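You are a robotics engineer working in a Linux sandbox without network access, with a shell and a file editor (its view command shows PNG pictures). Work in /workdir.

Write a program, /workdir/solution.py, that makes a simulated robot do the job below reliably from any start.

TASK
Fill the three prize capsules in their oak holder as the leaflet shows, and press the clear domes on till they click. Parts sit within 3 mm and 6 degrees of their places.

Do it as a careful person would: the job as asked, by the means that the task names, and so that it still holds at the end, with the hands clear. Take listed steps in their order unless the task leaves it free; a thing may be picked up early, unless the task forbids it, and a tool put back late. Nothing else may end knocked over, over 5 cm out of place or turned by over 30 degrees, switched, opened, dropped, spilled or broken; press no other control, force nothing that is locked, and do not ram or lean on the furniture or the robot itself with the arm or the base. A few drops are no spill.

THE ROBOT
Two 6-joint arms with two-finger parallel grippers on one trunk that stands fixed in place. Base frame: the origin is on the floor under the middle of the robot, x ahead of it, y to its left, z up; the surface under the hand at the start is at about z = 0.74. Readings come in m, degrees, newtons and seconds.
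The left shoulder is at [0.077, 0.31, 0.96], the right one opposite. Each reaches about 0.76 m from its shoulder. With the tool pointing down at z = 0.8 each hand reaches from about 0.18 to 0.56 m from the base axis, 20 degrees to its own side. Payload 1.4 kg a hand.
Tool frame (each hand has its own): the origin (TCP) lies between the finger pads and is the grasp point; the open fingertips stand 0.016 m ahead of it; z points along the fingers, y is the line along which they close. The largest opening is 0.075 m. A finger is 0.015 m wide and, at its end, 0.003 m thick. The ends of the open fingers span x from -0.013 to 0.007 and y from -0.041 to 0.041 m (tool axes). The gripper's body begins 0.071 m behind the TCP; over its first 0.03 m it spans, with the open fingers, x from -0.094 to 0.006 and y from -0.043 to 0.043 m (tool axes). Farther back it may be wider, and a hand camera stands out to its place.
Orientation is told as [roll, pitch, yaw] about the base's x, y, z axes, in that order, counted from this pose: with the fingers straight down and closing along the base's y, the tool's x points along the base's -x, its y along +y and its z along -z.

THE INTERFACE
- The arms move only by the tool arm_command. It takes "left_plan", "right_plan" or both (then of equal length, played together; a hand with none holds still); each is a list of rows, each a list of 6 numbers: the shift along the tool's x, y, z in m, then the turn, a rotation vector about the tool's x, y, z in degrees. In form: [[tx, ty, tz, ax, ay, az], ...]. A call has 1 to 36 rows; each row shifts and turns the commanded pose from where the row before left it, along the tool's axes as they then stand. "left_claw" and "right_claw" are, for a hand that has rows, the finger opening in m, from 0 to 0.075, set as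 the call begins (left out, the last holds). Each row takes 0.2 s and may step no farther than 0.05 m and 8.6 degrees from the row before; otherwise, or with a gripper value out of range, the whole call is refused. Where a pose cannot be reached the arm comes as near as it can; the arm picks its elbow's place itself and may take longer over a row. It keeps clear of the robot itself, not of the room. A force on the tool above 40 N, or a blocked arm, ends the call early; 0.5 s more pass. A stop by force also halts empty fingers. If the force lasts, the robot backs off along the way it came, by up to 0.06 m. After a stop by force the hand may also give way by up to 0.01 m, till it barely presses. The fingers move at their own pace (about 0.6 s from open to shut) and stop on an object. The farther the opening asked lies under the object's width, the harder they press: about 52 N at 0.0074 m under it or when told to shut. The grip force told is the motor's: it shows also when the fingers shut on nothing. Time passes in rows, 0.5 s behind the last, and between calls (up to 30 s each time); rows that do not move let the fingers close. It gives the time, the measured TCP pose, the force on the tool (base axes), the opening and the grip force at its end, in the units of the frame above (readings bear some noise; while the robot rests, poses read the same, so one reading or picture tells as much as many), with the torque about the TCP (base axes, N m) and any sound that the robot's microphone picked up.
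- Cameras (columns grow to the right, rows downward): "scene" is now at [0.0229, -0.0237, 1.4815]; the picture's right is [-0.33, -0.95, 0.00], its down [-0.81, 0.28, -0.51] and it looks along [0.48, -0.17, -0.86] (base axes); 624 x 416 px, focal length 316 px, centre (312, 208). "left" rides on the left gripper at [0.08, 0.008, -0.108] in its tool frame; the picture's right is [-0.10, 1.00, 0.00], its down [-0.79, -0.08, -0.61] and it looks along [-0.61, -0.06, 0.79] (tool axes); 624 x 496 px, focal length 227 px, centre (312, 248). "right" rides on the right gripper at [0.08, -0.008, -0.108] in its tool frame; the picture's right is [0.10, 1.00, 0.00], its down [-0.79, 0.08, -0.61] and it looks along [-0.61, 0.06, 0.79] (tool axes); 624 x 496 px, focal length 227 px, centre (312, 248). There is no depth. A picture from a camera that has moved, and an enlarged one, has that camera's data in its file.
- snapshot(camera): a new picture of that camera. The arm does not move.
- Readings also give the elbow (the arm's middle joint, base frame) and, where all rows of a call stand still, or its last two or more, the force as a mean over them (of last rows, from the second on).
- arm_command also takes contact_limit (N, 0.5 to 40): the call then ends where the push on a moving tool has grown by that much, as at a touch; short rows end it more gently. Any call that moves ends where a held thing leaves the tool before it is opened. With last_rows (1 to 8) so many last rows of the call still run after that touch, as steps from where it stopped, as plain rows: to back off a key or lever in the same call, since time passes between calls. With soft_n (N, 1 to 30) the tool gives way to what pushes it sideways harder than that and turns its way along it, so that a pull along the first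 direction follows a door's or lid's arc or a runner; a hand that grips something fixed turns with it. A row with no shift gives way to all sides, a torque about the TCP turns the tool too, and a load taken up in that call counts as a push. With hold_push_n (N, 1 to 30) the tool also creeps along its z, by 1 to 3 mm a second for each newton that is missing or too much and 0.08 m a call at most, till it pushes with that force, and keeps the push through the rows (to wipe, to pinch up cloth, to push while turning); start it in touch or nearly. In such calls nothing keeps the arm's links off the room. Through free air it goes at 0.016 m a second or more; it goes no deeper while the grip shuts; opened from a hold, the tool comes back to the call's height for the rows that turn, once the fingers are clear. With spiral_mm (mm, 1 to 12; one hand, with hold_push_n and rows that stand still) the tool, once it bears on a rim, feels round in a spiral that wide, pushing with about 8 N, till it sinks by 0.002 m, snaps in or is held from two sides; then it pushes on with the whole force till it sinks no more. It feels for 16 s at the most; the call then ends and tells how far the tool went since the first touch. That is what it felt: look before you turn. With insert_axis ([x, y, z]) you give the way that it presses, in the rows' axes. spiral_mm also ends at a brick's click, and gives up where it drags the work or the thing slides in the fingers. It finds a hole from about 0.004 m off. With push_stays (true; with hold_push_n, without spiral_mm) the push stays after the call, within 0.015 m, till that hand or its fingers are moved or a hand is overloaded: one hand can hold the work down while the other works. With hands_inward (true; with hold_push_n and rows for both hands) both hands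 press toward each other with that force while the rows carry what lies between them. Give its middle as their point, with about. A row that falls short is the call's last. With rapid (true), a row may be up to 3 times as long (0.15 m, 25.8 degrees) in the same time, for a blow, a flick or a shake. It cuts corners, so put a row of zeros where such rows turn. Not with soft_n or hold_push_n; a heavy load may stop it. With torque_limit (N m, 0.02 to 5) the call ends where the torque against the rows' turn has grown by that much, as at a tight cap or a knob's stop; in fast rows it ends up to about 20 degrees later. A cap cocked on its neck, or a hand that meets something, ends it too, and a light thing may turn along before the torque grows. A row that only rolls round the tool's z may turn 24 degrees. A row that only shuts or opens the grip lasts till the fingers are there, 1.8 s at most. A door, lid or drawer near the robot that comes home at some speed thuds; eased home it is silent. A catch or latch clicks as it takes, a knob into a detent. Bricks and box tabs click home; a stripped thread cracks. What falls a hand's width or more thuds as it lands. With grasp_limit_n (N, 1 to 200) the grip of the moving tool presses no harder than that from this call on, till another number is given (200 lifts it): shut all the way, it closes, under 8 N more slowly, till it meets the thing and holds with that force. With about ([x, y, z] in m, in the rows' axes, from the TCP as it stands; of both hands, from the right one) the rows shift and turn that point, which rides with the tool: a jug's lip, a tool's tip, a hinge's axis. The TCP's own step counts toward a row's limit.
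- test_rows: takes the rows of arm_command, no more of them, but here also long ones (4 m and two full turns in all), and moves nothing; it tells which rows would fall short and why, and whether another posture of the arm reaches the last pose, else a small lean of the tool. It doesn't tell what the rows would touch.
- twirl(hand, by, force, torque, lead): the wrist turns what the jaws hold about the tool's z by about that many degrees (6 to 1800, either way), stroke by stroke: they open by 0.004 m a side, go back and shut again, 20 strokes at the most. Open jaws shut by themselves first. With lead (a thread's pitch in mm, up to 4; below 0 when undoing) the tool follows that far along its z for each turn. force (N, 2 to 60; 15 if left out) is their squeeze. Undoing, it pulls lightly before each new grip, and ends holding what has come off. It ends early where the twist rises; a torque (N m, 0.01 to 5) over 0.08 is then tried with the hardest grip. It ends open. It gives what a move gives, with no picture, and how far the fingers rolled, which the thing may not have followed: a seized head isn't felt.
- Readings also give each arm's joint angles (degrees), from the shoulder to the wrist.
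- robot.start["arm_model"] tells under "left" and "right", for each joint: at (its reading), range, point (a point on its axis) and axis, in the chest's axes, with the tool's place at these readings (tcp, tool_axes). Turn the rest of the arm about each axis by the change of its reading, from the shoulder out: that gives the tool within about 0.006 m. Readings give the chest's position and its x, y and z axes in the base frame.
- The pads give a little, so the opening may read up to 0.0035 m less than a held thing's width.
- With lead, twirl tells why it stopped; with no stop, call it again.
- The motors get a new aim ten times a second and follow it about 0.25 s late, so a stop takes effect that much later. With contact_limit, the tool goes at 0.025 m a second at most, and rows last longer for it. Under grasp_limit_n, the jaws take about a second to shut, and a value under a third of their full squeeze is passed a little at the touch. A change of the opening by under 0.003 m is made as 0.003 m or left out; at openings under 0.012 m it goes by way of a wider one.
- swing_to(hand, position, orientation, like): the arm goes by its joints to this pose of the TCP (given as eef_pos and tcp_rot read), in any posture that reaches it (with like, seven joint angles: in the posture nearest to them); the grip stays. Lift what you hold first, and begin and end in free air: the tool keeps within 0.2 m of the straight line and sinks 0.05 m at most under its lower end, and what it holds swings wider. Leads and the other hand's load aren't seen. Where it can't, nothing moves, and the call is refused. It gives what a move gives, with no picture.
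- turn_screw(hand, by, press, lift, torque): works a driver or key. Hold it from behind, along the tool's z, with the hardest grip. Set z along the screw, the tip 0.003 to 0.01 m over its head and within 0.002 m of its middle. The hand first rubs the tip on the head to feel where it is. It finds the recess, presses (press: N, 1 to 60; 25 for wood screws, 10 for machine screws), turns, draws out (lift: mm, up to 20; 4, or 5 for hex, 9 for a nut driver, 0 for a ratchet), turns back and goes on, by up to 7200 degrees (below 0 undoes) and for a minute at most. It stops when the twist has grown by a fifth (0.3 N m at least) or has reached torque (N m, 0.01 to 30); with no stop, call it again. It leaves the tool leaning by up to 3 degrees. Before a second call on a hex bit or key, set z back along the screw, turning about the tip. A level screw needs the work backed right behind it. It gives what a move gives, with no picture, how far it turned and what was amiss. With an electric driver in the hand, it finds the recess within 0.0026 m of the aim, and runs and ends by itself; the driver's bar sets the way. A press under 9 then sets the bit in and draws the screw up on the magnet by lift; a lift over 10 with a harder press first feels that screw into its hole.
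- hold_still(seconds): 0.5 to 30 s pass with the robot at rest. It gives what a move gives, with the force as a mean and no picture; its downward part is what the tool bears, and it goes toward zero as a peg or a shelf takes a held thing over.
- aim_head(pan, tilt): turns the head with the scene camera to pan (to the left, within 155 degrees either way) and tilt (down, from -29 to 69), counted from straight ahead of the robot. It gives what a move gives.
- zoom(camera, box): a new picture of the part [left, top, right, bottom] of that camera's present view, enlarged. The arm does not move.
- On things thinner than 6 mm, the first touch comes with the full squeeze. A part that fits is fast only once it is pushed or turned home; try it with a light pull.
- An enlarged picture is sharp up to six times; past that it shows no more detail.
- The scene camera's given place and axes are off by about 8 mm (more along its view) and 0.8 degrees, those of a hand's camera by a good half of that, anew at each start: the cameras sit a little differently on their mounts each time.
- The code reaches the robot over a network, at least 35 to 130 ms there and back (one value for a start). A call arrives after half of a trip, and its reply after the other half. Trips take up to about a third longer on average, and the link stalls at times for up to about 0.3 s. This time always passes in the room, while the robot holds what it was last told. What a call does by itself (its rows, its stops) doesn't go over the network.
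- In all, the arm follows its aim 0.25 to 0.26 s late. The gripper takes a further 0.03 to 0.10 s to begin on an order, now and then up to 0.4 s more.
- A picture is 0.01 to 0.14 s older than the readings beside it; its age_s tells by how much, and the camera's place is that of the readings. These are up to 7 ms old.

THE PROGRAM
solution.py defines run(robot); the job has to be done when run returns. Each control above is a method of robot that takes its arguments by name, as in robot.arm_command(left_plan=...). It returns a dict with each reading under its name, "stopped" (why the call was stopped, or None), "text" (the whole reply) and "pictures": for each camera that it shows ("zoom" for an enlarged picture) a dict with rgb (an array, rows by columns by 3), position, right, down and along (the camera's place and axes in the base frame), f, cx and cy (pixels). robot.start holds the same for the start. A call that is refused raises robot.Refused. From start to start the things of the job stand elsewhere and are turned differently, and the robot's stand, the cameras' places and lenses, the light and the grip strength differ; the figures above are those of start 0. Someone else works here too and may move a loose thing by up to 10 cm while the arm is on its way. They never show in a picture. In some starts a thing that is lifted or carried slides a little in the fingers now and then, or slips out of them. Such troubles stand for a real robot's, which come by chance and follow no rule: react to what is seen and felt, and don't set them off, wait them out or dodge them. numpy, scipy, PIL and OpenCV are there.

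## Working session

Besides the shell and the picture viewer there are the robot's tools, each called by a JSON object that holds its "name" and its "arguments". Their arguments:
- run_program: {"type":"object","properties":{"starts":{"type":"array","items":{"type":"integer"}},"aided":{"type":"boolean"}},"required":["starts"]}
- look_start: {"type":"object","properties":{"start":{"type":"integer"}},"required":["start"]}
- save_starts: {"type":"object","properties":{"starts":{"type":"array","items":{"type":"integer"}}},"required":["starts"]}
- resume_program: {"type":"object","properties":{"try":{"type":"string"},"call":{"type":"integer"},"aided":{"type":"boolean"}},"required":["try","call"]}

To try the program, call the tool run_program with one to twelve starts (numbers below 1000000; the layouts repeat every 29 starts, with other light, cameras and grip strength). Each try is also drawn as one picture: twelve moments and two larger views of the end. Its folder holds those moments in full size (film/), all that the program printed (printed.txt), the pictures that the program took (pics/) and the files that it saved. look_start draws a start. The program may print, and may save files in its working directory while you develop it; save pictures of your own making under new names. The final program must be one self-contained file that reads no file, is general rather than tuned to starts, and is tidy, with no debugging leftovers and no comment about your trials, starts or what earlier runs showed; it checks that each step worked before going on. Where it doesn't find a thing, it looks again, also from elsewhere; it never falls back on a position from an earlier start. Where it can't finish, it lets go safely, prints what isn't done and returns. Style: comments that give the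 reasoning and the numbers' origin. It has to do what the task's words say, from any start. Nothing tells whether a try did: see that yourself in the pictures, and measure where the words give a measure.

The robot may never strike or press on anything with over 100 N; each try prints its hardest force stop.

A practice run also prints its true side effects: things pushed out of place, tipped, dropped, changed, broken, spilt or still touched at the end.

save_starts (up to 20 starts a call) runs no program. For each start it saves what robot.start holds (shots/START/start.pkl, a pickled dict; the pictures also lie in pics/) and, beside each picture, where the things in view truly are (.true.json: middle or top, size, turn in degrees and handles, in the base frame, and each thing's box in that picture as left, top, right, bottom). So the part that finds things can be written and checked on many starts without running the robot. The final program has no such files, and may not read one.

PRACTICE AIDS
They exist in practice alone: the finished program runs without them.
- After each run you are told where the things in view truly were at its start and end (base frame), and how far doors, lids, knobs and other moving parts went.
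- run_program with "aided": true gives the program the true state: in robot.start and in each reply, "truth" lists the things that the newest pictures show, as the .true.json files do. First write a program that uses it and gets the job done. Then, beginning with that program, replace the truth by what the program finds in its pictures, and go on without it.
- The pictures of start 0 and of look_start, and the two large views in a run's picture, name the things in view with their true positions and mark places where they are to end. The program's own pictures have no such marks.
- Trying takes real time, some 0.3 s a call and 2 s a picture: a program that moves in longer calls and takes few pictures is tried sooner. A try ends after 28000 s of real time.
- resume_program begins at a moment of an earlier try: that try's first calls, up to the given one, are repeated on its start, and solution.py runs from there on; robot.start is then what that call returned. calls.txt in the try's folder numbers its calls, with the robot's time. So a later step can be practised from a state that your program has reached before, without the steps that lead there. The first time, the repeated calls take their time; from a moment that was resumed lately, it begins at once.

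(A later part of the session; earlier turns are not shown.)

```bash
cd /workdir && ls src dev runs && wc -l src/*.py solution.py && cat dev/build.sh dev/p.sh dev/c.sh
```

```text
dev:
build.sh
c.sh
ex1.py
ex10.py
ex2.py
ex3.py
ex4.py
ex5.py
ex6.py
ex7.py
ex8.py
ex9.py
exc.py
kin.py
log.py
mv.py
p.sh
see.py
show.py
util.py
vis0.py

runs:
002_start1
004_start0
005_start0
006_start0
007_start28
008_start29
008_start30
008_start31
008_start32
008_start33
008_start34
008_start35
008_start36
008_start37
008_start38
008_start39
008_start40
009_start0
009_start1
009_start2
010_start0
010_start1
011_start0
012_start0
013_start0
014_start0
014_start1
015_start0
016_start0
017_start0
018_start0
019_start0
020_start1
020_start10
020_start4
020_start5
021_start1
022_start1
023_start2
024_start2
025_start3
026_start0
026_start1
026_start2
026_start3
026_start4
026_start5
027_start0
028_start20

src:
a_base.py
b_shapes.py
c_vision.py
d_arm.py
e_table.py
f_plan.py
g_job.py
   110 src/a_base.py
   131 src/b_shapes.py
   384 src/c_vision.py
   359 src/d_arm.py
   215 src/e_table.py
   162 src/f_plan.py
   498 src/g_job.py
  1947 solution.py
  3806 total
#!/bin/bash
# usage: dev/build.sh [extra files]
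cd /workdir; cat src/[a-z]_*.py "$@" > solution.py; python3 -c "import ast;ast.parse(open('solution.py').read())"
#!/bin/bash
# compact log: p.sh run [from-pattern] 
sed -n "/${2:-fit_cup}/,/${3:-ZZZZ}/p" /workdir/runs/$1/log.txt | grep -v "settle -> True\|survey ->\|close -> \|g/in_place/sight" | sed -E 's/\] [a-z_<>]+\/([a-z_<>]+\/[a-z_]+)/] \1/; s/ +/ /g; s/\(call ([0-9]+), t [0-9]+, cpu [0-9]+\)/#\1/' | cut -c1-150
#!/bin/bash
for r in "$@"; do echo == $r; grep -E "charm_in|^slide|^turn_cup|^carry (star|heart|flower)|Trying|RUB" /workdir/runs/$r/log.txt | sed -E 's/ +/ /g; s/\(call.*//; s/ cup \[0[^]]*\] y.*//; s/TRUTH \[[^]]*\]/T/; s/charm_in //; s/rel cup//' | cut -c1-110; done
```

```bash
cd /workdir && cat src/a_*.py src/b_*.py
```

```text
"""Fill three prize capsules in their oak holder and click the domes on.

The head camera maps the table, with the holder as its yardstick. The arms' readings are
degrees off, so each arm is calibrated by looking at the holder, and every grasp and every
fit is aimed with the hand camera, which sees part, fingers and holder in one picture.
Lengths are in m and angles in radians unless a name or comment says otherwise.
"""
import copy
from collections import namedtuple

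import cv2
import numpy as np
from scipy.ndimage import maximum_filter1d
from scipy.optimize import least_squares
from scipy.spatial import ConvexHull
from scipy.spatial.transform import Rotation

MM = 0.001
DEG = np.pi / 180
UP = np.array([0.0, 0.0, 1.0])
POINTING_DOWN = np.diag([-1.0, 1.0, -1.0])  # the tool's axes at zero roll, pitch and yaw
TABLE = 0.74  # height of the table top, from the task

# The leaflet, from left to right as one faces the holder's label: cup colour and its charm.
# It shows each charm in the middle of its cup, with the loop pointing away from the label.
LEAFLET = (("pink", "star"), ("green", "heart"), ("blue", "flower"))

# Sizes of the holder and the parts, measured in enlarged pictures.
HOLDER_HALF = (36.3 * MM, 125.3 * MM)
HOLDER_HEIGHT = 20 * MM
HOLE_PITCH, HOLE_RADIUS, HOLE_DEPTH = 75 * MM, 18.3 * MM, 9 * MM
CUP_HEIGHT, CUP_SHOULDER, CUP_FLOOR, CUP_MOUTH = 28 * MM, 22 * MM, 3 * MM, 18 * MM
SEAT = HOLDER_HEIGHT - HOLE_DEPTH  # a cup's foot in its hole, above the table


class Trouble(Exception):
    """A step didn't work; the job looks at the table again and retries."""


# ---------------------------------------------------------------- poses (4 x 4 matrices)

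def turn(vector):
    """Rotation matrix of a rotation vector."""
    return cv2.Rodrigues(np.asarray(vector, float))[0]


def turn_of(matrix):
    return Rotation.from_matrix(matrix).as_rotvec()


def pose(position=(0, 0, 0), rotation=np.eye(3)):
    result = np.eye(4)
    result[:3, :3], result[:3, 3] = rotation, position
    return result


def inverse(t):
    return pose(-t[:3, :3].T @ t[:3, 3], t[:3, :3].T)


def apply(t, points):
    return np.asarray(points) @ t[:3, :3].T + t[:3, 3]


def nudged(t, step):
    """The pose shifted by step[:3] and turned about its own origin by step[3:] (world axes)."""
    return pose(t[:3, 3] + step[:3], turn(step[3:]) @ t[:3, :3])


def shifted(t, shift):
    return pose(t[:3, 3] + shift, t[:3, :3])


def gap(start, end):
    """The step that nudges one pose into another."""
    return np.r_[end[:3, 3] - start[:3, 3], turn_of(end[:3, :3] @ start[:3, :3].T)]


def upright(position, yaw=0.0):
    return pose(position, turn(UP * yaw))


def yaw_of(t):
    return np.arctan2(t[1, 0], t[0, 0])


def tilt_of(t):
    return np.arccos(np.clip(t[2, 2], -1, 1))


def wrap(angle):
    return (angle + np.pi) % (2 * np.pi) - np.pi


def apart(a, b):
    """Horizontal distance of two poses."""
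    return np.linalg.norm(a[:2, 3] - b[:2, 3])


def spread(across, height, tilt, yaw):
    """Standard deviations of a pose, from mm and degrees."""
    return np.array([across * MM, across * MM, height * MM, tilt * DEG, tilt * DEG, yaw * DEG])


def tool_pose(reply, side):
    """The TCP's pose as the motors read it."""
    angles = Rotation.from_euler("xyz", reply[side + "_tcp_rot"], degrees=True)
    return pose(reply[side + "_eef_pos"], angles.as_matrix() @ POINTING_DOWN)


# ---------------------------------------------------------------- shapes

def faces_of(piece):
    """The planes that bound a convex piece."""
    return np.unique(ConvexHull(piece).equations.round(9), axis=0)


class Shape:
    """A thing as convex pieces (for its outline) and closed edges that show from above.

    The origin lies in the middle of its foot. colour is (hue, its range, least chroma), the
    hue in degrees after white balance. signs tells for each piece and crease whether it is
    whiter (1) or darker (-1) inside; clear pieces don't hide each other.
    """

    def __init__(self, name, pieces, creases=(), colour=None, signs=None, clear=False):
        self.name, self.pieces, self.creases = name, pieces, creases
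        self.colour, self.signs, self.clear = colour, signs, clear
        self.solids = [] if clear else [faces_of(piece) for piece in pieces]
        self.points = np.vstack(pieces)
        self.height = self.points[:, 2].max()
        self.radius = np.hypot(self.points[:, 0], self.points[:, 1]).max()


def ring(radius, z, y=0.0, count=48):
    angle = np.linspace(0, 2 * np.pi, count, endpoint=False)
    return np.c_[radius * np.cos(angle), y + radius * np.sin(angle), np.full(count, z)]


def lathe(*profile):
    """A convex round piece from (radius, height) pairs in mm."""
    return np.vstack([ring(r * MM, z * MM) for r, z in profile])


def holder_shape():
    top = np.array([[x * HOLDER_HALF[0], y * HOLDER_HALF[1], HOLDER_HEIGHT]
                    for x, y in ((-1, -1), (1, -1), (1, 1), (-1, 1))])
    holes = [ring(HOLE_RADIUS, HOLDER_HEIGHT, k * HOLE_PITCH) for k in (1, 0, -1)]
    return Shape("holder", [np.vstack([top, top - UP * 18.2 * MM])], [top] + holes)


def cup_shape(name, hue, hue_range):
    """A foot, a wider band and the spigot that takes the dome; in a hole the foot is hidden."""
    foot, band = lathe((17.1, 0), (18, 1), (18, 12.9)), lathe((22, 12.9), (22, 22))
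    spigot = lathe((19.65, 22), (19.65, 26.8), (18.6, 28))
    creases = [ring(CUP_MOUTH, CUP_HEIGHT), ring(19.65 * MM, CUP_SHOULDER), ring(22 * MM, CUP_SHOULDER)]
    shape = Shape(name, [foot, band, spigot], creases + [ring(22 * MM, 12.9 * MM)], (hue, hue_range, 0.22))
    shape.seated = Shape(name, [band, spigot], creases, shape.colour)
    return shape


def dome_shape():
    """A short tube under a flattened half ball.

    On the table its inner wall shows through the outer one; off it, its rim is a white ring.
    """
    angles = np.linspace(0, 88 * DEG, 14)
    walls = [lathe((rim, 0), *zip(r * np.cos(angles), 11.8 + (top - 11.8) * np.sin(angles)))
             for rim, r, top in ((22, 22, 28), (20, 20.7, 26.8))]
    shape = Shape("dome", walls, clear=True)
    shape.lifted = Shape("dome", walls[:1], [ring(22 * MM, 0), ring(20 * MM, 0)], signs=(1, 1, -1), clear=True)
    return shape


def charm_shape(name, sectors, loop, hue, hue_range, core=0):
    """A puffy charm from its outline: convex sectors (mm) round x = core, with the loop toward +x.

    Toward both faces the outline shrinks round that point.
    """
    layers = ((0, 0.72), (0.5, 0.845), (3.6, 1), (8.4, 1), (11.5, 0.845), (12, 0.72))
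    pieces = [np.vstack([np.c_[sector * scale + [core, 0], np.full(len(sector), z)] for z, scale in layers]) * MM
              for sector in sectors]
    shape = Shape(name, pieces, (), (hue, hue_range, 0.3))
    shape.face = [(sector * 0.87 + [core, 0]) * MM for sector in sectors]  # the lit top
    shape.loop = np.array([loop, 0, 6]) * MM
    shape.folds = 1 if core else 5  # so many ways round it has the same outline
    return shape


def five_fold(first, radii):
    """Five like sectors; the radii (mm) spread evenly over 72 degrees from the first angle on."""
    return [np.vstack([[0, 0], np.c_[radii * np.cos(a), radii * np.sin(a)]])
            for a in (np.linspace(first + 72 * k, first + 72 * (k + 1), len(radii)) * DEG for k in range(5))]


def heart_sectors():
    """The common heart curve, cut where it is hollow."""
    t = np.linspace(0, np.pi, 25)
    x = (13 * np.cos(t) - 5 * np.cos(2 * t) - 2 * np.cos(3 * t) - np.cos(4 * t)) * 0.79
    left, right = (np.c_[x, 16 * np.sin(t) ** 3 * 0.73 * side] for side in (1, -1))
    parts = (left[:18], right[:18], left[17:21], right[17:21], np.vstack([left[20:], right[20:]]))
    return [np.vstack([[0, 0], part]) for part in parts]


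HOLDER = holder_shape()
DOME = dome_shape()
# The dispenser's clear tube is no part of the job, but it is tall and its collar looks like a dome.
TUBE = Shape("tube", [lathe((14, 0), (14, 70.6)), lathe((20.1, 70.6), (20.1, 75.6)), lathe((17.2, 75.6), (17.2, 82))],
             [ring(15 * MM, 82 * MM)])
CUPS = {"pink": cup_shape("pink cup", 338, 16), "blue": cup_shape("blue cup", 217, 22),
        "green": cup_shape("green cup", 126, 17)}  # the dispenser's catch cup has hue 148
PETAL = np.array([7.5, 10.1, 11.1, 11.8, 12, 11.8, 11.1, 10.1, 7.5])
CHARMS = {"star": charm_shape("star", five_fold(-36, np.array([6.3, 12.05, 6.3])), 13, 49, 10),
          "heart": charm_shape("heart", heart_sectors(), 10, 357, 9, core=2),
          "flower": charm_shape("flower", five_fold(-18, PETAL), 13, 20, 10)}


def finger(side, opening):
    """A finger in tool axes, as seen from the side: a wedge whose +x edge is straight.

    Each row is a cut: z, the slanting edge's x and the thickness, in mm.
    """
    cuts = ((16.5, -5, 2.9), (-10, -28, 7.6), (-37, -56, 18), (-50, -92, 24), (-71, -92, 24))
    corners = [np.array([[x, side * (opening / MM / 2 + y), z] for x in (6, far) for y in (0, thick)])
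               for z, far, thick in cuts]
    return [np.vstack(pair) * MM for pair in zip(corners, corners[1:])]


def hand_pieces(opening):
    """What hides things from the hand camera: both fingers and the gripper's body."""
    body = np.array([[x, y, z] for x in (6, -94) for y in (-50, 50) for z in (-62, -90)]) * MM
    return finger(1, opening) + finger(-1, opening) + [body]


def rim_pieces(cup):
    """A flat collar round the mouth of a cup at this pose: it hides what the cup's wall hides."""
    inner, outer = (ring(radius, CUP_HEIGHT, count=16) for radius in (CUP_MOUTH + 0.8 * MM, 60 * MM))
    sectors = np.stack([inner, outer, np.roll(inner, 1, 0), np.roll(outer, 1, 0)], 1)
    return [apply(cup, np.vstack([sector, sector - UP * 0.2 * MM])) for sector in sectors]
```

```bash
cd /workdir && cat src/c_*.py
```

```text
# ---------------------------------------------------------------- pictures

def given_camera(picture):
    axes = np.c_[picture["right"], picture["down"], picture["along"]]
    return pose(picture["position"], Rotation.from_matrix(axes).as_matrix())


def enlarged(robot, name, camera, focal, centre, points):
    """A picture of that camera which just holds the points, enlarged six times at the most."""
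    local = apply(inverse(camera), points)
    pixels = np.clip(centre + focal * local[:, :2] / np.maximum(local[:, 2:], 5 * MM), 0, 2 * centre)
    low, high = pixels.min(0), pixels.max(0)
    half = centre * np.clip(((high - low) / 2 / centre).max(), 1 / 6, 1)
    middle = np.clip((low + high) / 2, half, 2 * centre - half)
    box = [float(value) for value in (*(middle - half), *(middle + half))]
    return robot.zoom(camera=name, box=box)["pictures"]["zoom"]


def around(shape, where, margin):
    """Corners of a box that holds the thing with a margin."""
    low, high = shape.points.min(0) - margin, shape.points.max(0) + margin
    return apply(where, np.stack(np.meshgrid(*zip(low, high)), -1).reshape(-1, 3))


def white_balance(picture):
    """Gains that make the table, which fills most of the picture, grey."""
    table = np.median(picture["rgb"].reshape(-1, 3), 0)
    return table.mean() / table


def obstructed(eye, points, solids, margin):
    """Which lines from the eye to the points cut one of these convex solids, grown by the margin."""
    hidden = np.zeros(len(points), bool)
    for faces in solids:
        at_eye = faces[:, :3] @ eye + faces[:, 3] - margin
        nearing = at_eye - (points @ faces[:, :3].T + faces[:, 3] - margin)
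        share = at_eye / np.where(nearing == 0, 1e-12, nearing)
        enters = np.where(nearing >= 0, share, 0).max(1)
        leaves = np.where(nearing < 0, share, 1).min(1)
        hidden |= np.maximum(enters, 0) < np.minimum(leaves, 1)
    return hidden


class View:
    """A picture with the best known pose of its camera; gains take out its colour cast."""

    def __init__(self, picture, camera, gains=(1, 1, 1)):
        self.rgb = picture["rgb"].astype(np.float32) * np.float32(gains)
        self.focal, self.centre = picture["f"], np.array([picture["cx"], picture["cy"]])
        self.size = np.array(self.rgb.shape[1::-1])
        self.camera = camera
        smooth = cv2.GaussianBlur(self.rgb, (0, 0), 0.8)
        self.tone = np.sqrt(smooth + 8)  # the root lets edges in shadow count as well
        red, green, blue = cv2.split(smooth)
        a, b = red - (green + blue) / 2, (green - blue) * 0.866
        self.hue = np.degrees(np.arctan2(b, a))  # glare adds white, which leaves the hue alone
        self.chroma = np.hypot(a, b) / (smooth.max(2) + 20)
        self.grains, self.colours = {}, {}
        self.blockers, self.faces = [], []

    def behind(self, blockers):
        """The same view, knowing that these convex pieces hide what lies behind them."""
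        view = copy.copy(self)
        view.blockers = [piece for piece in blockers if self.overlaps(piece)]
        view.faces = [faces_of(piece) for piece in view.blockers]
        return view

    def seen_from(self, frame):
        """The same view, told in the axes of that frame."""
        view = copy.copy(self)
        view.camera = inverse(frame) @ self.camera
        return view.behind([apply(inverse(frame), piece) for piece in self.blockers])

    def overlaps(self, piece):
        pixels = self.project(piece)
        return np.all(pixels.max(0) > 0) and np.all(pixels.min(0) < self.size)

    def hides(self, points):
        """Which points' lines of sight pass through a blocker, or within 0.8 mm of it."""
        return obstructed(self.camera[:3, 3], points, self.faces, 0.8 * MM)

    def local(self, points):
        return (np.asarray(points) - self.camera[:3, 3]) @ self.camera[:3, :3]

    def project(self, points):
        local = self.local(points)
        return self.centre + self.focal * local[..., :2] / np.maximum(local[..., 2:], 5 * MM)

    def rays(self, pixels):
        flat = (np.asarray(pixels, float) - self.centre) / self.focal
        return np.concatenate([flat, np.ones_like(flat[..., :1])], -1) @ self.camera[:3, :3].T

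    def on_level(self, pixels, z):
        rays, eye = self.rays(pixels), self.camera[:3, 3]
        return eye + rays * (z - eye[2]) / rays[..., 2:]

    def scale(self, point):
        """Pixels per metre at that point."""
        return self.focal / self.local(point)[2]

    def shows(self, pixels, margin=2):
        return np.all((pixels > margin) & (pixels < self.size - margin), -1)

    def likeness(self, shape):
        """From 0 to 1 for each pixel: how well it has that thing's colour."""
        if shape.colour not in self.colours:
            hue, hue_range, chroma = shape.colour
            off = np.abs((self.hue - hue + 180) % 360 - 180) / hue_range
            strong = np.clip(self.chroma / chroma * 1.5 - 1, 0, 1)
            self.colours[shape.colour] = np.clip(2.5 - 2 * off, 0, 1) * strong
        return self.colours[shape.colour]

    def grain(self, width):
        """The way that edges run, as cosine and sine of twice their angle; faint ones count too."""
        width = round(width)
        if width not in self.grains:
            grey = cv2.GaussianBlur(self.tone.mean(2), (0, 0), 0.35 * width)
            down, right = np.gradient(grey)
            field = np.dstack([right ** 2 - down ** 2, 2 * right * down])
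            self.grains[width] = field / (right ** 2 + down ** 2 + (0.12 / width) ** 2)[..., None]
        return self.grains[width]

    def uncovered(self, pieces):
        """1 where none of these convex pieces covers the picture, else 0."""
        mask = np.ones(self.rgb.shape[:2], np.float32)
        for piece in pieces:
            cv2.fillConvexPoly(mask, np.int32(hull_of(self.project(piece))), 0)
        return mask


def sample(image, pixels):
    """Image values at an array (rows, columns, 2) of pixel places; a pixel's middle is at .5."""
    return cv2.remap(image, (pixels - 0.5).astype(np.float32), None, cv2.INTER_LINEAR,
                     borderMode=cv2.BORDER_REPLICATE)


def hull_order(pixels):
    return cv2.convexHull(pixels.astype(np.float32), returnPoints=False)[:, 0]


def hull_of(pixels):
    return pixels[hull_order(pixels)]


def outward(polygon):
    along = np.roll(polygon, -1, 0) - polygon
    length = np.linalg.norm(along, axis=1) + 1e-9
    return np.c_[along[:, 1], -along[:, 0]] / length[:, None], length


def outside(polygon, pixels):
    """How far pixels lie outside a convex polygon (below 0 inside)."""
    normals = outward(polygon)[0]
    return (pixels @ normals.T - (polygon * normals).sum(1)).max(-1)


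def placed(shape, where):
    return [apply(where, piece) for piece in shape.pieces]


def edges_of(view, shape, where, count):
    """Points on the edges that the thing shows: own place, normal in the picture, and the
    number of the edge (first the pieces' outlines, then the creases)."""
    pixels = [view.project(piece) for piece in placed(shape, where)]
    orders = [hull_order(p) for p in pixels]
    hulls = [p[order] for p, order in zip(pixels, orders)]
    loops = [piece[order] for piece, order in zip(shape.pieces, orders)] + list(shape.creases)
    spacing = max(min(outward(hull_of(np.vstack(hulls)))[1].sum(), view.size.sum()) / count, 1.0)
    eye = apply(inverse(where), view.camera[:3, 3])
    points, normals, numbers = [], [], []
    for i, loop in enumerate(loops):
        normal, length = outward(view.project(apply(where, loop)))
        middle = view.project(apply(where, loop.mean(0)))
        normal *= np.sign(((view.project(apply(where, loop)) - middle) * normal).sum())
        ends = np.cumsum(length)
        run = np.arange(spacing / 2, ends[-1], max(spacing, ends[-1] / (4 * count)))
        side = np.searchsorted(ends, run)
        share = 1 - (ends[side] - run) / length[side]
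        at = loop[side] + share[:, None] * (np.roll(loop, -1, 0)[side] - loop[side])
        seen = view.project(apply(where, at))
        beyond = np.array([outside(hull, seen) for hull in hulls])
        if i < len(hulls):
            keep = np.all(np.delete(beyond, i, 0) > 0.3, 0) | shape.clear
        else:  # where a crease runs along the outline, it counts once
            keep = (beyond.min(0) < -1.5) & ~obstructed(eye, at, shape.solids, -0.05 * MM)
        points.append(at[keep])
        normals.append(normal[side][keep])
        numbers.append(np.full(keep.sum(), i))
    return np.vstack(points), np.vstack(normals), np.concatenate(numbers)


def visible_edges(view, shape, where, count=240):
    """The same for the edges that nothing else hides, with their share of all."""
    points, normals, numbers = edges_of(view, shape, where, count)
    world = apply(where, points)
    keep = view.shows(view.project(world)) & ~view.hides(world)
    return points[keep], normals[keep], numbers[keep], keep.sum() / max(len(keep), 1)


def slopes(image, pixels, normals, reach):
    """The image's slope along each normal: (offsets, slopes by point, offset and channel)."""
    step = 0.5 if reach < 6 else 1.0
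    offsets = np.arange(-np.ceil(reach) - 2 * step, np.ceil(reach) + 2.1 * step, step)
    values = sample(image, pixels[:, None] + normals[:, None] * offsets[None, :, None])
    values = values.reshape(len(pixels), len(offsets), -1)
    return offsets[1:-1], (values[:, 2:] - values[:, :-2]) / (2 * step)


def peaks(offsets, strength, reach):
    """The nearest strong peak of each row, to a fraction of a pixel: (offset, strength)."""
    middle = strength[:, 1:-1]
    is_peak = (middle >= strength[:, :-2]) & (middle >= strength[:, 2:])
    merit = is_peak * np.sqrt(np.maximum(middle, 0)) * np.exp(-0.5 * (offsets[1:-1] / reach) ** 2)
    rows, best = np.arange(len(strength)), merit.argmax(1) + 1
    before, top, after = (strength[rows, best + k] for k in (-1, 0, 1))
    fine = np.clip((before - after) / np.minimum(2 * (before - 2 * top + after), -1e-9), -0.5, 0.5)
    return offsets[best] + fine * (offsets[1] - offsets[0]), top * (merit.max(1) > 0)


# Where a thing was found. support is the share of its visible edges that the picture has too,
# visible the share of its edges in sight, information the inverse of the pose's covariance.
Fit = namedtuple("Fit", "where support visible information")


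def fit(view, shape, guess, sigma, reach, start=None):
    """Move a thing's model till its edges lie on the picture's.

    guess and sigma are what is known beforehand; edges are sought up to reach (m) away.
    While the reach is long the outline is sought by its colour, so other edges don't lure it.
    """
    where = guess if start is None else start
    scale = view.scale(where[:3, 3])
    last = max(2.0, 0.5 * MM * scale)
    reach = max(reach * scale, last)
    reaches = np.r_[np.geomspace(reach, last, 2 + int(3 * np.log(reach / last))), last, last]
    for reach in reaches:
        points, normals, numbers, visible = visible_edges(view, shape, where)
        if len(points) < 15:
            return Fit(where, 0.0, visible, np.zeros((6, 6)))
        pixels = view.project(apply(where, points))
        offsets, slope = slopes(view.tone, pixels, normals, reach)
        if shape.signs:  # white shows best in blue, even over the yellow of oak
            contrast = -1.7 * slope[..., 2] * np.take(shape.signs, numbers)[:, None]
        else:
            contrast = np.linalg.norm(slope, axis=2)
        if shape.colour and reach > 2 * last:
            outline = numbers < len(shape.pieces)
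            contrast[outline] = -2 * slopes(view.likeness(shape), pixels, normals, reach)[1][outline, :, 0]
        offset, strength = peaks(offsets, contrast, reach)
        found = strength > 0.12
        targets = pixels + normals * offset[:, None]
        for _ in range(4):
            world = apply(where, points)
            local = view.local(world)
            miss = ((targets - view.project(world)) * normals).sum(1)
            pull = np.c_[normals, -(normals * local[:, :2]).sum(1) / local[:, 2]]
            pull = (pull * view.focal / local[:, 2:]) @ view.camera[:3, :3].T
            jacobian = np.c_[pull, np.cross(world - where[:3, 3], pull)]
            # Neighbouring points err alike, so each is trusted only to half the reach.
            weight = found / (1 + (miss / (0.3 * reach)) ** 2) ** 2 / (0.5 * reach) ** 2
            information = jacobian.T @ (jacobian * weight[:, None])
            step = np.linalg.solve(information + np.diag(sigma ** -2.0),
                                   jacobian.T @ (weight * miss) + gap(where, guess) / sigma ** 2)
            where = nudged(where, step)
    # The outline and each crease count alike: long edges may lie on a shadow's, small holes won't.
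    groups = np.maximum(numbers - len(shape.pieces) + 1, 0)
    weights = 1 / np.maximum(np.bincount(groups), 30)[groups]
    return Fit(where, np.average(found & (np.abs(miss) < 0.45 * last), weights=weights), visible, information)


def level_grid(reach, step):
    ticks = np.arange(-reach, reach + step / 2, step)
    return np.stack(np.meshgrid(ticks, ticks, [0.0]), -1).reshape(-1, 3)


def search(view, shape, guess, reach, step):
    """Try the thing at every point of a level grid round the guess; gives the best (score, pose).

    The score, up to 1, is for edges that run the right way and, where the thing has a colour,
    for that colour just inside its outline and not outside.
    """
    shifts = level_grid(reach, step)
    points, normals, numbers = edges_of(view, shape, guess, 48)
    pixels = view.project(apply(guess, points) + shifts[:, None])
    slack = max(1.5, step * view.scale(guess[:3, 3]))
    depth = view.local(guess[:3, 3])[2]
    in_front = [piece for piece in view.blockers if view.local(piece)[:, 2].min() < depth]
    known = view.shows(pixels) * sample(view.uncovered(in_front), pixels)
    doubled = np.c_[normals[:, 0] ** 2 - normals[:, 1] ** 2, 2 * normals[:, 0] * normals[:, 1]]
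    merit = (sample(view.grain(slack), pixels) * doubled).sum(-1)
    if shape.colour:
        inner, outer = (sample(view.likeness(shape), pixels + k * slack * normals) for k in (-1.5, 1.5))
        merit = np.where(numbers < len(shape.pieces), 0.3 * merit + 0.7 * (inner - outer), merit)
    scores = (merit * known).sum(1) / np.maximum(known.sum(1), 0.4 * len(points) + 1)
    return scores.max(), shifted(guess, shifts[scores.argmax()])


def hunt(view, shape, guesses, sigma, reach, step, keep=4):
    """Search round each guess, fit the most promising finds, and give the best fit.

    A fit may stick on a neighbouring edge, so the best is begun again from all sides, mostly
    along what the picture fixes least, till that no longer helps.
    """
    finds = sorted((search(view, shape, guess, reach, step) for guess in guesses), key=lambda f: -f[0])
    fits = [(fit(view, shape, where, sigma, 1.5 * step), where) for _, where in finds[:keep]]
    best, guess = max(fits, key=lambda pair: pair[0].support)
    draws = np.random.default_rng(0)
    for _ in range(4):
        firmness = best.information / np.trace(best.information[:3, :3] + 1e-9) / (0.6 * step) ** 2
        root = np.linalg.cholesky(np.linalg.inv(firmness + np.diag(sigma ** -2.0)))
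        starts = [nudged(best.where, root @ draw * sign) for draw in draws.normal(size=(2, 6)) for sign in (1, -1)]
        other = max((fit(view, shape, guess, sigma, 2 * step, start) for start in starts), key=lambda f: f.support)
        if other.support < best.support + 0.02:
            break
        best = other
    return best


def variants(where, rises=(0,), yaws=(0,)):
    """The pose raised by each rise (mm) and turned by each yaw (degrees)."""
    return [nudged(where, np.r_[UP * rise * MM, UP * yaw * DEG]) for rise in rises for yaw in yaws]


def loop_signs(view, charm, poses):
    """For each of these poses of a charm, what its loop's place says for it (below 0: against).

    The loop is a shiny ring of 1.75 mm radius. From afar it is a glint just outside the outline,
    from near by a ridge that runs all the way round. What is out of sight counts neither way.
    """
    scale = view.scale(poses[0][:3, 3])
    grey = cv2.GaussianBlur(view.tone.mean(2), (0, 0), 0.1 * MM * scale)
    glint = np.abs(grey - cv2.medianBlur(np.uint8(grey * 15), 2 * int(MM * scale) + 1) / np.float32(15))
    margin = np.ones((2 * int(0.5 * MM * scale + 1) + 1,) * 2)
    shifts = level_grid(1 * MM, 0.25 * MM)[:, None]
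    signs = []
    for where in poses:
        rings = [apply(where, charm.loop + shifts + ring(r * MM, 0, count=32)) for r in (0.9, 1.75, 2.6)]
        pixels, free = view.project(rings[1]), view.uncovered(placed(charm, where))
        in_sight = ~view.hides(rings[1].reshape(-1, 3)).reshape(pixels.shape[:2])
        inner, on, outer = (sample(view.tone, view.project(points)) for points in rings)
        ridge = np.sqrt(np.clip(((on - inner) * (on - outer)).sum(-1), 0, 1))
        as_ring = np.mean((ridge - 0.12) * sample(free, pixels) * in_sight, 1).max()
        as_glint = np.mean((sample(glint, pixels) - 0.15) * sample(cv2.erode(free, margin), pixels) * in_sight)
        signs.append(as_glint + 0.6 * as_ring)
    return np.array(signs)


def charm_in(view, charm, cup, yaws):
    """The pose of the charm on the floor of this cup (a Thing), at one of these yaws (degrees).

    In there its sides are too dark for edges, so its lit top is matched as an area, in the
    picture redrawn as if seen from straight above. The loop decides between like ways round.
    """
    cell, half, reach = 0.15 * MM, 130, 40  # the last two in cells
    ticks = np.arange(-half, half + 1) * cell
    plane = np.dstack([*np.meshgrid(ticks, ticks), np.full((len(ticks),) * 2, CUP_FLOOR + 11.2 * MM)])
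    pixels = view.project(apply(cup.where, plane))
    at_rim = view.on_level(pixels, cup.where[2, 3] + CUP_HEIGHT) - cup.where[:3, 3]
    in_sight = np.hypot(at_rim[..., 0], at_rim[..., 1]) < CUP_MOUTH - 1 * MM
    own, other = (np.cos((shape.colour[0] - np.array([0, 120, 240])) * DEG) for shape in (charm, cup.shape))
    tint = sample(view.rgb, pixels) @ (own - other)  # above 0 for the charm's colour, below for the cup's
    share = np.clip((tint / max(np.percentile(tint[in_sight], 90), 1) - 0.1) / 0.8, 0, 1) * in_sight
    votes, scores, poses = np.float32(2 * share - in_sight), [], []
    for yaw in np.multiply(yaws, DEG):
        face = np.zeros((2 * (half - reach) + 1,) * 2, np.uint8)
        for sector in charm.face:
            corners = sector @ turn(UP * yaw)[:2, :2].T / cell + half - reach
            cv2.fillConvexPoly(face, np.int32(hull_of(corners) * 16), 1, shift=4)
        match = cv2.matchTemplate(votes, cv2.GaussianBlur(np.float32(face), (0, 0), 2), cv2.TM_CCORR)
        _, score, _, place = cv2.minMaxLoc(match)
        scores.append(score / max(share.sum(), 1))
        poses.append(cup.where @ upright([*(np.array(place) - reach) * cell, CUP_FLOOR], yaw))
    scores = np.array(scores)
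    best = np.flatnonzero(scores >= maximum_filter1d(scores, 61, mode="wrap"))
    ways = [(scores[k], way) for k in best for way in ways_round(charm, poses[k])]
    signs = loop_signs(view.behind(rim_pieces(cup.where)), charm, [way for _, way in ways])
    return ways[np.argmax([score for score, _ in ways] + 0.5 * signs)][1]


def ways_round(charm, where):
    """The poses in which a charm has the same outline as in this one."""
    return variants(where, yaws=np.arange(charm.folds) * 360 / charm.folds)
```

```bash
cd /workdir && cat src/d_*.py
```

```text
# ---------------------------------------------------------------- arms

JOINTS = [0, 1, 3, 4, 5, 6]  # the third of the seven readings belongs to no joint


class Chain:
    """An arm's kinematics as robot.start gives them; works on many poses at once."""

    def __init__(self, model, chest):
        self.zero, self.limits = np.radians(model["at"])[JOINTS], np.radians(model["range"])[JOINTS]
        self.points = np.array(model["point"])[JOINTS] + chest
        self.axes = np.array(model["axis"])[JOINTS]
        self.axes /= np.linalg.norm(self.axes, axis=1)[:, None]
        axes = Rotation.from_matrix(np.transpose(model["tool_axes"])).as_matrix()
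        self.tool = pose(np.array(model["tcp"]) + chest, axes)
        self.twists = np.zeros((6, 4, 4))
        for twist, axis, point in zip(self.twists, self.axes, self.points):
            twist[:3, :3], twist[:3, 3] = np.cross(np.eye(3), axis), np.cross(point, axis)

    def forward(self, joints):
        """Tool poses (n, 4, 4) and their Jacobians (n, 6, 6)."""
        frames = np.tile(np.eye(4), (len(joints), 1, 1))
        axes, points = np.zeros((2, len(joints), 6, 3))
        for j, twist in enumerate(self.twists):
            axes[:, j] = frames[:, :3, :3] @ self.axes[j]
            points[:, j] = frames[:, :3, :3] @ self.points[j] + frames[:, :3, 3]
            angle = (joints[:, j] - self.zero[j])[:, None, None]
            frames = frames @ (np.eye(4) + np.sin(angle) * twist + (1 - np.cos(angle)) * (twist @ twist))
        tools = frames @ self.tool
        levers = np.cross(axes, tools[:, None, :3, 3] - points)
        return tools, np.concatenate([levers, axes], 2).transpose(0, 2, 1)

    def solve(self, targets, joints=None):
        """Joint angles for the poses, elbow up, and which poses they do reach."""
        if joints is None:
            azimuth = self.azimuth(targets)
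            joints = np.tile(np.radians([0, 30, 90, 40, 90, 0]), (len(targets), 1))
            joints[:, 0], joints[:, 5] = -azimuth, wrap(heading_of(targets) - azimuth)
        for _ in range(25):
            tools, jacobians = self.forward(joints)
            turns = turn_of(targets[:, :3, :3] @ tools[:, :3, :3].transpose(0, 2, 1))
            miss = np.c_[targets[:, :3, 3] - tools[:, :3, 3], turns]
            if np.abs(miss).max() < 1e-5:
                break
            across = jacobians.transpose(0, 2, 1)
            step = np.linalg.solve(across @ jacobians + 2e-5 * np.eye(6), across @ miss[..., None])[..., 0]
            joints = joints + step / np.maximum(1, np.abs(step).max(1, keepdims=True) / 0.4)
        return joints, np.abs(miss).max(1) < 0.3 * MM

    def azimuth(self, poses):
        return np.arctan2(poses[..., 1, 3] - self.points[0, 1], poses[..., 0, 3] - self.points[0, 0])


def heading_of(tools):
    """Where the hand faces: 0 when it closes along y with its camera on the robot's side."""
    return np.arctan2(-tools[..., 0, 1], tools[..., 1, 1])


def hand_axes(heading, lean):
    """The tool's axes with the fingertips leaning forward, away from the camera's side."""
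    return turn(UP * heading) @ turn([0, -lean, 0]) @ POINTING_DOWN


class Arm:
    """One arm with its camera. All poses that go in and out are true ones, as far as known.

    errors holds what the readings miss: the base's pose (6), each joint's offset (6), each
    joint's give under the hand's weight (6) and the camera's pose on the hand (6).
    """

    # What the task leads one to expect of these errors.
    EXPECTED = np.r_[spread(12, 6, 0.5, 1.5), np.full(6, 2 * DEG), np.full(6, 2 * DEG),
                     spread(5, 5, 0.5, 0.5)]
    # N m per radian: a joint's torque over its lag behind the command, as the readings give them.
    STIFFNESS = np.array([80, 80, 80, 10, 10, 10])

    def __init__(self, robot, side):
        self.robot, self.side = robot, side
        self.chain = Chain(robot.start["arm_model"][side], np.array(robot.start["chest position"]))
        picture = robot.start["pictures"][side]
        self.lens = picture["f"], np.array([picture["cx"], picture["cy"]])
        self.mount = inverse(tool_pose(robot.start, side)) @ given_camera(picture)
        self.errors, self.sightings, self.gains = np.zeros(24), [], np.ones(3)
        self.parked, self.shut, self.clicks = False, False, 0
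        self.note(robot.start)

    def note(self, reply):
        self.reply = reply
        self.clicks += any(line.startswith("heard") and ("snap" in line or "click" in line)
                           for line in reply.get("text", "").splitlines())
        self.reading, self.width = tool_pose(reply, self.side), reply[self.side + "_grip_width"]
        coarse = np.radians(reply[self.side + "_joint angles"])[None, JOINTS]
        self.joints = self.chain.solve(self.reading[None], coarse)[0][0]  # the pose has more digits
        return reply

    # ---- the error model

    def bent(self, joints, errors):
        """What is to be added to the joints' readings; a Jacobian's z row is the weight's lever."""
        return errors[6:12] + errors[12:18] * self.chain.forward(joints)[1][:, 2]

    def base(self, errors):
        foot = pose(self.chain.points[0])
        return nudged(foot, errors[:6]) @ inverse(foot)

    def tools_at(self, joints, errors):
        return self.base(errors) @ self.chain.forward(joints + self.bent(joints, errors))[0]

    def joints_for(self, tools):
        """The readings at which the tool truly has these poses, and which can be had."""
        true, reached = self.chain.solve(inverse(self.base(self.errors)) @ tools)
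        return true - self.bent(true - self.bent(true, self.errors), self.errors), reached

    def ease(self, tools):
        """For each pose, how far the joints stay from their stops (below 0: out of reach)."""
        joints, reached = self.joints_for(tools)
        room = np.minimum(joints - self.chain.limits[:, 0], self.chain.limits[:, 1] - joints)
        room[:, 2] -= 14 * DEG  # an arm that is all but straight can't be steered along its length
        return np.where(reached, room.min(1), -1.0)

    @property
    def tool(self):
        return self.tools_at(self.joints[None], self.errors)[0]

    @property
    def holding(self):
        return self.shut and self.width > 8 * MM

    @property
    def eye(self):
        """The camera's pose on the hand."""
        return nudged(self.mount, self.errors[18:])

    @property
    def camera(self):
        return self.tool @ self.eye

    def learn(self, view, found, true_place, on_hand=False):
        """Refit the errors, now that a thing of known place (on_hand: in tool axes) was seen."""
        # Backlash, which the model leaves out, is some 0.7 mm and 0.15 degrees at the holder.
        slack = spread(0.1, 0.1, 0.3, 0.3) if on_hand else spread(0.7, 0.7, 0.15, 0.15)
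        doubt = np.linalg.inv(found.information + 1e-3 * np.eye(6)) + np.diag(slack ** 2)
        weights = np.linalg.inv(np.linalg.cholesky(doubt))
        self.sightings.append((self.joints, inverse(view.camera) @ found.where, true_place, weights, on_hand))
        joints, seen, places, weights, on_hand = map(np.array, zip(*self.sightings))

        def misses(scaled):
            errors = scaled * self.EXPECTED
            tools = np.where(on_hand[:, None, None], np.eye(4), self.tools_at(joints, errors))
            poses = tools @ nudged(self.mount, errors[18:]) @ seen
            turns = turn_of(poses[:, :3, :3] @ places[:, :3, :3].transpose(0, 2, 1))
            miss = np.c_[poses[:, :3, 3] - places[:, :3, 3], turns]
            return np.r_[(weights @ miss[..., None]).ravel(), scaled]

        best = least_squares(misses, self.errors / self.EXPECTED, loss="soft_l1", f_scale=3, xtol=1e-4)
        self.errors = best.x * self.EXPECTED

    # ---- pictures

    def rest(self):
        """Wait till the arm is still: a picture is older than the readings beside it."""
        for _ in range(5):
            before = self.reading
            self.note(self.robot.hold_still(seconds=0.5))
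            if np.all(np.abs(gap(before, self.reading)) < spread(0.5, 0.5, 0.2, 0.2)):
                break

    def picture(self, points, still=False):
        """A picture, enlarged to just hold these points; that also exposes it for them."""
        if not still:
            self.rest()
        return enlarged(self.robot, self.side, self.camera, *self.lens, points)

    def look(self, points, blockers=(), still=False):
        return self.view(self.picture(points, still), blockers)

    def view(self, picture, blockers=()):
        hand = [apply(self.tool, piece) for piece in hand_pieces(self.width)]
        return View(picture, self.camera, self.gains).behind(hand + list(blockers))

    # ---- moves

    def send(self, poses, rest=2, claw=None, **options):
        """Command the steps between these poses (as read). The arm creeps on for 0.5 s, hence rest."""
        steps = [inverse(before) @ after for before, after in zip(poses, poses[1:])]
        rows = [[*map(float, step[:3, 3]), *map(float, np.degrees(turn_of(step[:3, :3])))] for step in steps]
        rows += [[0] * 6] * rest
        if claw is not None:
            options[self.side + "_claw"], self.shut = float(min(claw, 0.075)), claw == 0
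        self.parked = False
        for first in range(0, len(rows), 36):
            reply = self.note(self.robot.arm_command(**{self.side + "_plan": rows[first:first + 36]}, **options))
            if reply["stopped"]:
                raise Trouble("the %s arm was stopped: %s" % (self.side, reply["stopped"]))

    def open(self, width):
        self.send([], rest=4, claw=width)

    def close(self, force):
        self.send([], rest=7, claw=0, grasp_limit_n=force)  # under a limit the jaws take a second

    def route(self, start, end, pace):
        """Poses, one for each row, that take the joints gently from start to end, by pace a row at most."""
        tools = self.chain.forward(np.linspace(start, end, 11))[0]
        steps = np.array([gap(before, after) for before, after in zip(tools, tools[1:])])
        rows = len(steps) * np.max(np.linalg.norm(steps.reshape(-1, 2, 3), axis=2) / [pace, 7 * DEG])
        share = np.linspace(0, 1, int(1.5 * rows) + 2)[:, None]  # midway it is half again as fast
        return list(self.chain.forward(start + (end - start) * share ** 2 * (3 - 2 * share))[0])

    def reach(self, tools):
        joints, reached = self.joints_for(np.array(tools))
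        if not reached.all():
            raise Trouble("the %s arm doesn't reach" % self.side)
        return joints

    def sweep(self, tool, pace=35 * MM, **options):
        """To the pose by the joints' shortest way, which keeps them all in range."""
        self.send(self.route(self.joints, self.reach([tool])[0], pace), **options)

    def line(self, tool, pace=15 * MM, **options):
        """Straight to the pose, by pace a row at most."""
        way = gap(self.reading, self.chain.forward(self.reach([tool]))[0][0])
        count = int(max(np.linalg.norm(way[:3]) / pace, np.linalg.norm(way[3:]) / (5 * DEG))) + 1
        self.send([nudged(self.reading, way * k / count) for k in range(count + 1)], **options)

    def settle(self, tool, across=1 * MM, height=1.5 * MM):
        """Bring the tool to within so much of the pose; gives False if something is in its way.

        Friction leaves it short of its aim, so what is left is commanded again. Turning back in
        height takes 7 mm of command; twice as much without effect means a touch, of some 4 N.
        """
        lag = np.zeros(3)
        for k in range(20):
            before = self.tool
            miss = gap(before, tool)
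            if np.hypot(*miss[:2]) < across * (1 + k / 20) and abs(miss[2]) < height * (1 + k / 20):
                break
            miss[2] *= abs(miss[2]) > height / 2
            self.line(nudged(before, 0.85 * miss), pace=4 * MM)
            lag += 0.85 * miss[:3] - gap(before, self.tool)[:3]
            if np.linalg.norm(lag) > 15 * MM:
                self.line(shifted(self.tool, -0.7 * lag))
                return False
        return True

    def wind(self, step, pace=8 * MM):
        """Move the joints' aims by this step; after three still rows the force reads as a mean."""
        self.send(self.route(self.joints, self.joints + step, pace), rest=3)

    def nod(self, rise):
        """Raise the tool with the shoulder alone.

        Along a straight line the elbow breaks loose first and drags the tool sideways.
        """
        self.wind(np.eye(6)[1] * rise / self.chain.forward(self.joints[None])[1][0, 2, 1])

    def bear(self, force, lever=(0, 0, 0)):
        """Push straight down, at this offset from the TCP; gives the joints' step that it took.

        The joints are springs. A command straight down would push outward too, with half the
        force, so each joint is wound up by just the torque that the straight push asks of it.
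        """
        bent = self.bent(self.joints[None], self.errors)[0]
        read, true = self.chain.forward(np.array([self.joints, self.joints + bent]))[1]
        felt = -np.r_[self.reply[self.side + "_mean force"], self.reply[self.side + "_wrist_torque"]]
        wanted = np.r_[-UP * force, np.cross(lever, -UP * force)]
        step = 0.85 * (true.T @ wanted - read.T @ felt) / self.STIFFNESS
        self.wind(step)
        return step

    def rub(self, way):
        """From just above a thing, press on it with some 2 N, slide it that way and leave it."""
        self.nod(-5 * MM)
        for _ in range(3):
            if self.reply[self.side + "_mean force"][2] < 1.3:
                self.bear(2)
        end = self.tool[:3, 3] + way * (1 + 1.2 * MM / np.linalg.norm(way))  # backlash swallows about so much
        for _ in range(12):
            miss = (end - self.tool[:3, 3]) * [1, 1, 0]
            if np.linalg.norm(miss) < 0.4 * MM or miss @ way < 0:
                break
            self.line(shifted(self.tool, 0.85 * miss), pace=2 * MM, rest=3)
        self.bear(1.3)  # joints left wound up would drag the thing on as the load comes off
        self.nod(14 * MM)
        self.line(shifted(self.tool, UP * HOVER))

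    def press(self, point, forces):
        """Push straight down on a point of the held thing with each force in turn; gives whether it clicked."""
        lever, wound, clicks = point - self.tool[:3, 3], np.zeros(6), self.clicks
        try:
            for force in forces:
                if self.clicks == clicks:
                    wound += self.bear(force, lever)
        except Trouble:  # the jolt of the click may stop the arm, which then backs off by itself
            return self.clicks > clicks
        self.wind(-wound, 15 * MM)
        return self.clicks > clicks

    # ---- calibration

    def viewpoints(self, holder, count):
        """Poses as unlike as may be, from which the whole holder shows above the fingertips."""
        draws = np.random.default_rng(0).uniform([-0.12, -0.1, 0.12, -50 * DEG, 0],
                                                 [0.05, 0.1, 0.2, 50 * DEG, 35 * DEG], (1500, 5))
        tools = np.array([pose(holder[:3, 3] + draw[:3], hand_axes(self.chain.azimuth(holder) + draw[3], draw[4]))
                          for draw in draws])
        local = np.array([apply(inverse(tool @ self.mount) @ holder, HOLDER.points) for tool in tools])
        slant = local[..., :2] / local[..., 2:]  # tangents; the picture ends at 1.37 and 1.09
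        tools = tools[np.all((slant > [-1.25, -0.95]) & (slant < [1.25, -0.15]), (1, 2))]
        tools = tools[self.ease(tools) > 12 * DEG]
        joints = self.joints_for(tools)[0] * [2, 2, 1, 1, 1, 0.6]  # the inner joints move the hand most
        chosen = [np.linalg.norm(joints - joints.mean(0), axis=1).argmin()]
        while len(chosen) < count:
            chosen.append(np.linalg.norm(joints[:, None] - joints[chosen], axis=2).min(1).argmax())
        return tools[chosen]

    def see_fingers(self):
        """Learn how the camera sits on the hand; gives whether the fingertips were made out."""
        tips = Shape("fingertips", [finger(side, self.width)[0] for side in (1, -1)])
        roots = np.array([[x, y, z] for x in (10, -60) for y in (-70, 70) for z in (-7, -30)]) * MM
        view = View(self.picture(around(tips, self.tool, 8 * MM)), self.mount).behind([roots])
        found = hunt(view, tips, variants(np.eye(4), range(-12, 13, 3)), spread(6, 6, 0.5, 0.5), 12 * MM, 1 * MM)
        if found.support > 0.75:
            self.learn(view, found, np.eye(4), on_hand=True)
        return found.support > 0.75

    def calibrate(self, room):
        fingers, views, holder = False, 0, room.holder
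        things = [piece for thing in room.things for piece in placed(*thing)]
        for tool in self.viewpoints(holder, 12):
            if self.ease(tool[None])[0] < 5 * DEG:  # what was learnt meanwhile may have put it out of reach
                continue
            self.sweep(tool, claw=0.075)
            fingers = fingers or self.see_fingers()
            # At first the holder may be 6 degrees and some centimetres from where it is expected.
            doubt, step = (10 * MM, 2 * MM) if views else (40 * MM, 4 * MM)
            picture = self.picture(around(HOLDER, holder, doubt))
            guesses = variants(holder, (-5, 0, 5)) if views else variants(holder, range(-32, 33, 8), range(-6, 7, 3))
            view = self.view(picture, things if views else ())
            found = hunt(view, HOLDER, guesses, spread(30, 30, 6, 6), doubt, step, keep=10)
            if found.support > 0.75:
                if not views:
                    self.gains = white_balance(picture)
                self.learn(view, found, holder)
                views += 1
            if fingers and views >= 5:
                return
        raise Trouble("the %s hand's camera doesn't make out the holder or its fingers" % self.side)

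    def park(self):
        """Straight up, then to the robot's side, out of the head camera's way and the other arm's."""
        if not self.parked:
            above = np.array(variants(self.tool, range(20, int((TABLE + 0.15 - self.tool[2, 3]) / MM), 20)))
            if len(above) and self.ease(above)[0] > 0:
                self.line(above[self.ease(above) > 0][-1], pace=25 * MM, rest=0)
            self.sweep(pose([0.22, 0.52 if self.side == "left" else -0.52, 1.0], POINTING_DOWN))
            self.parked = True
```

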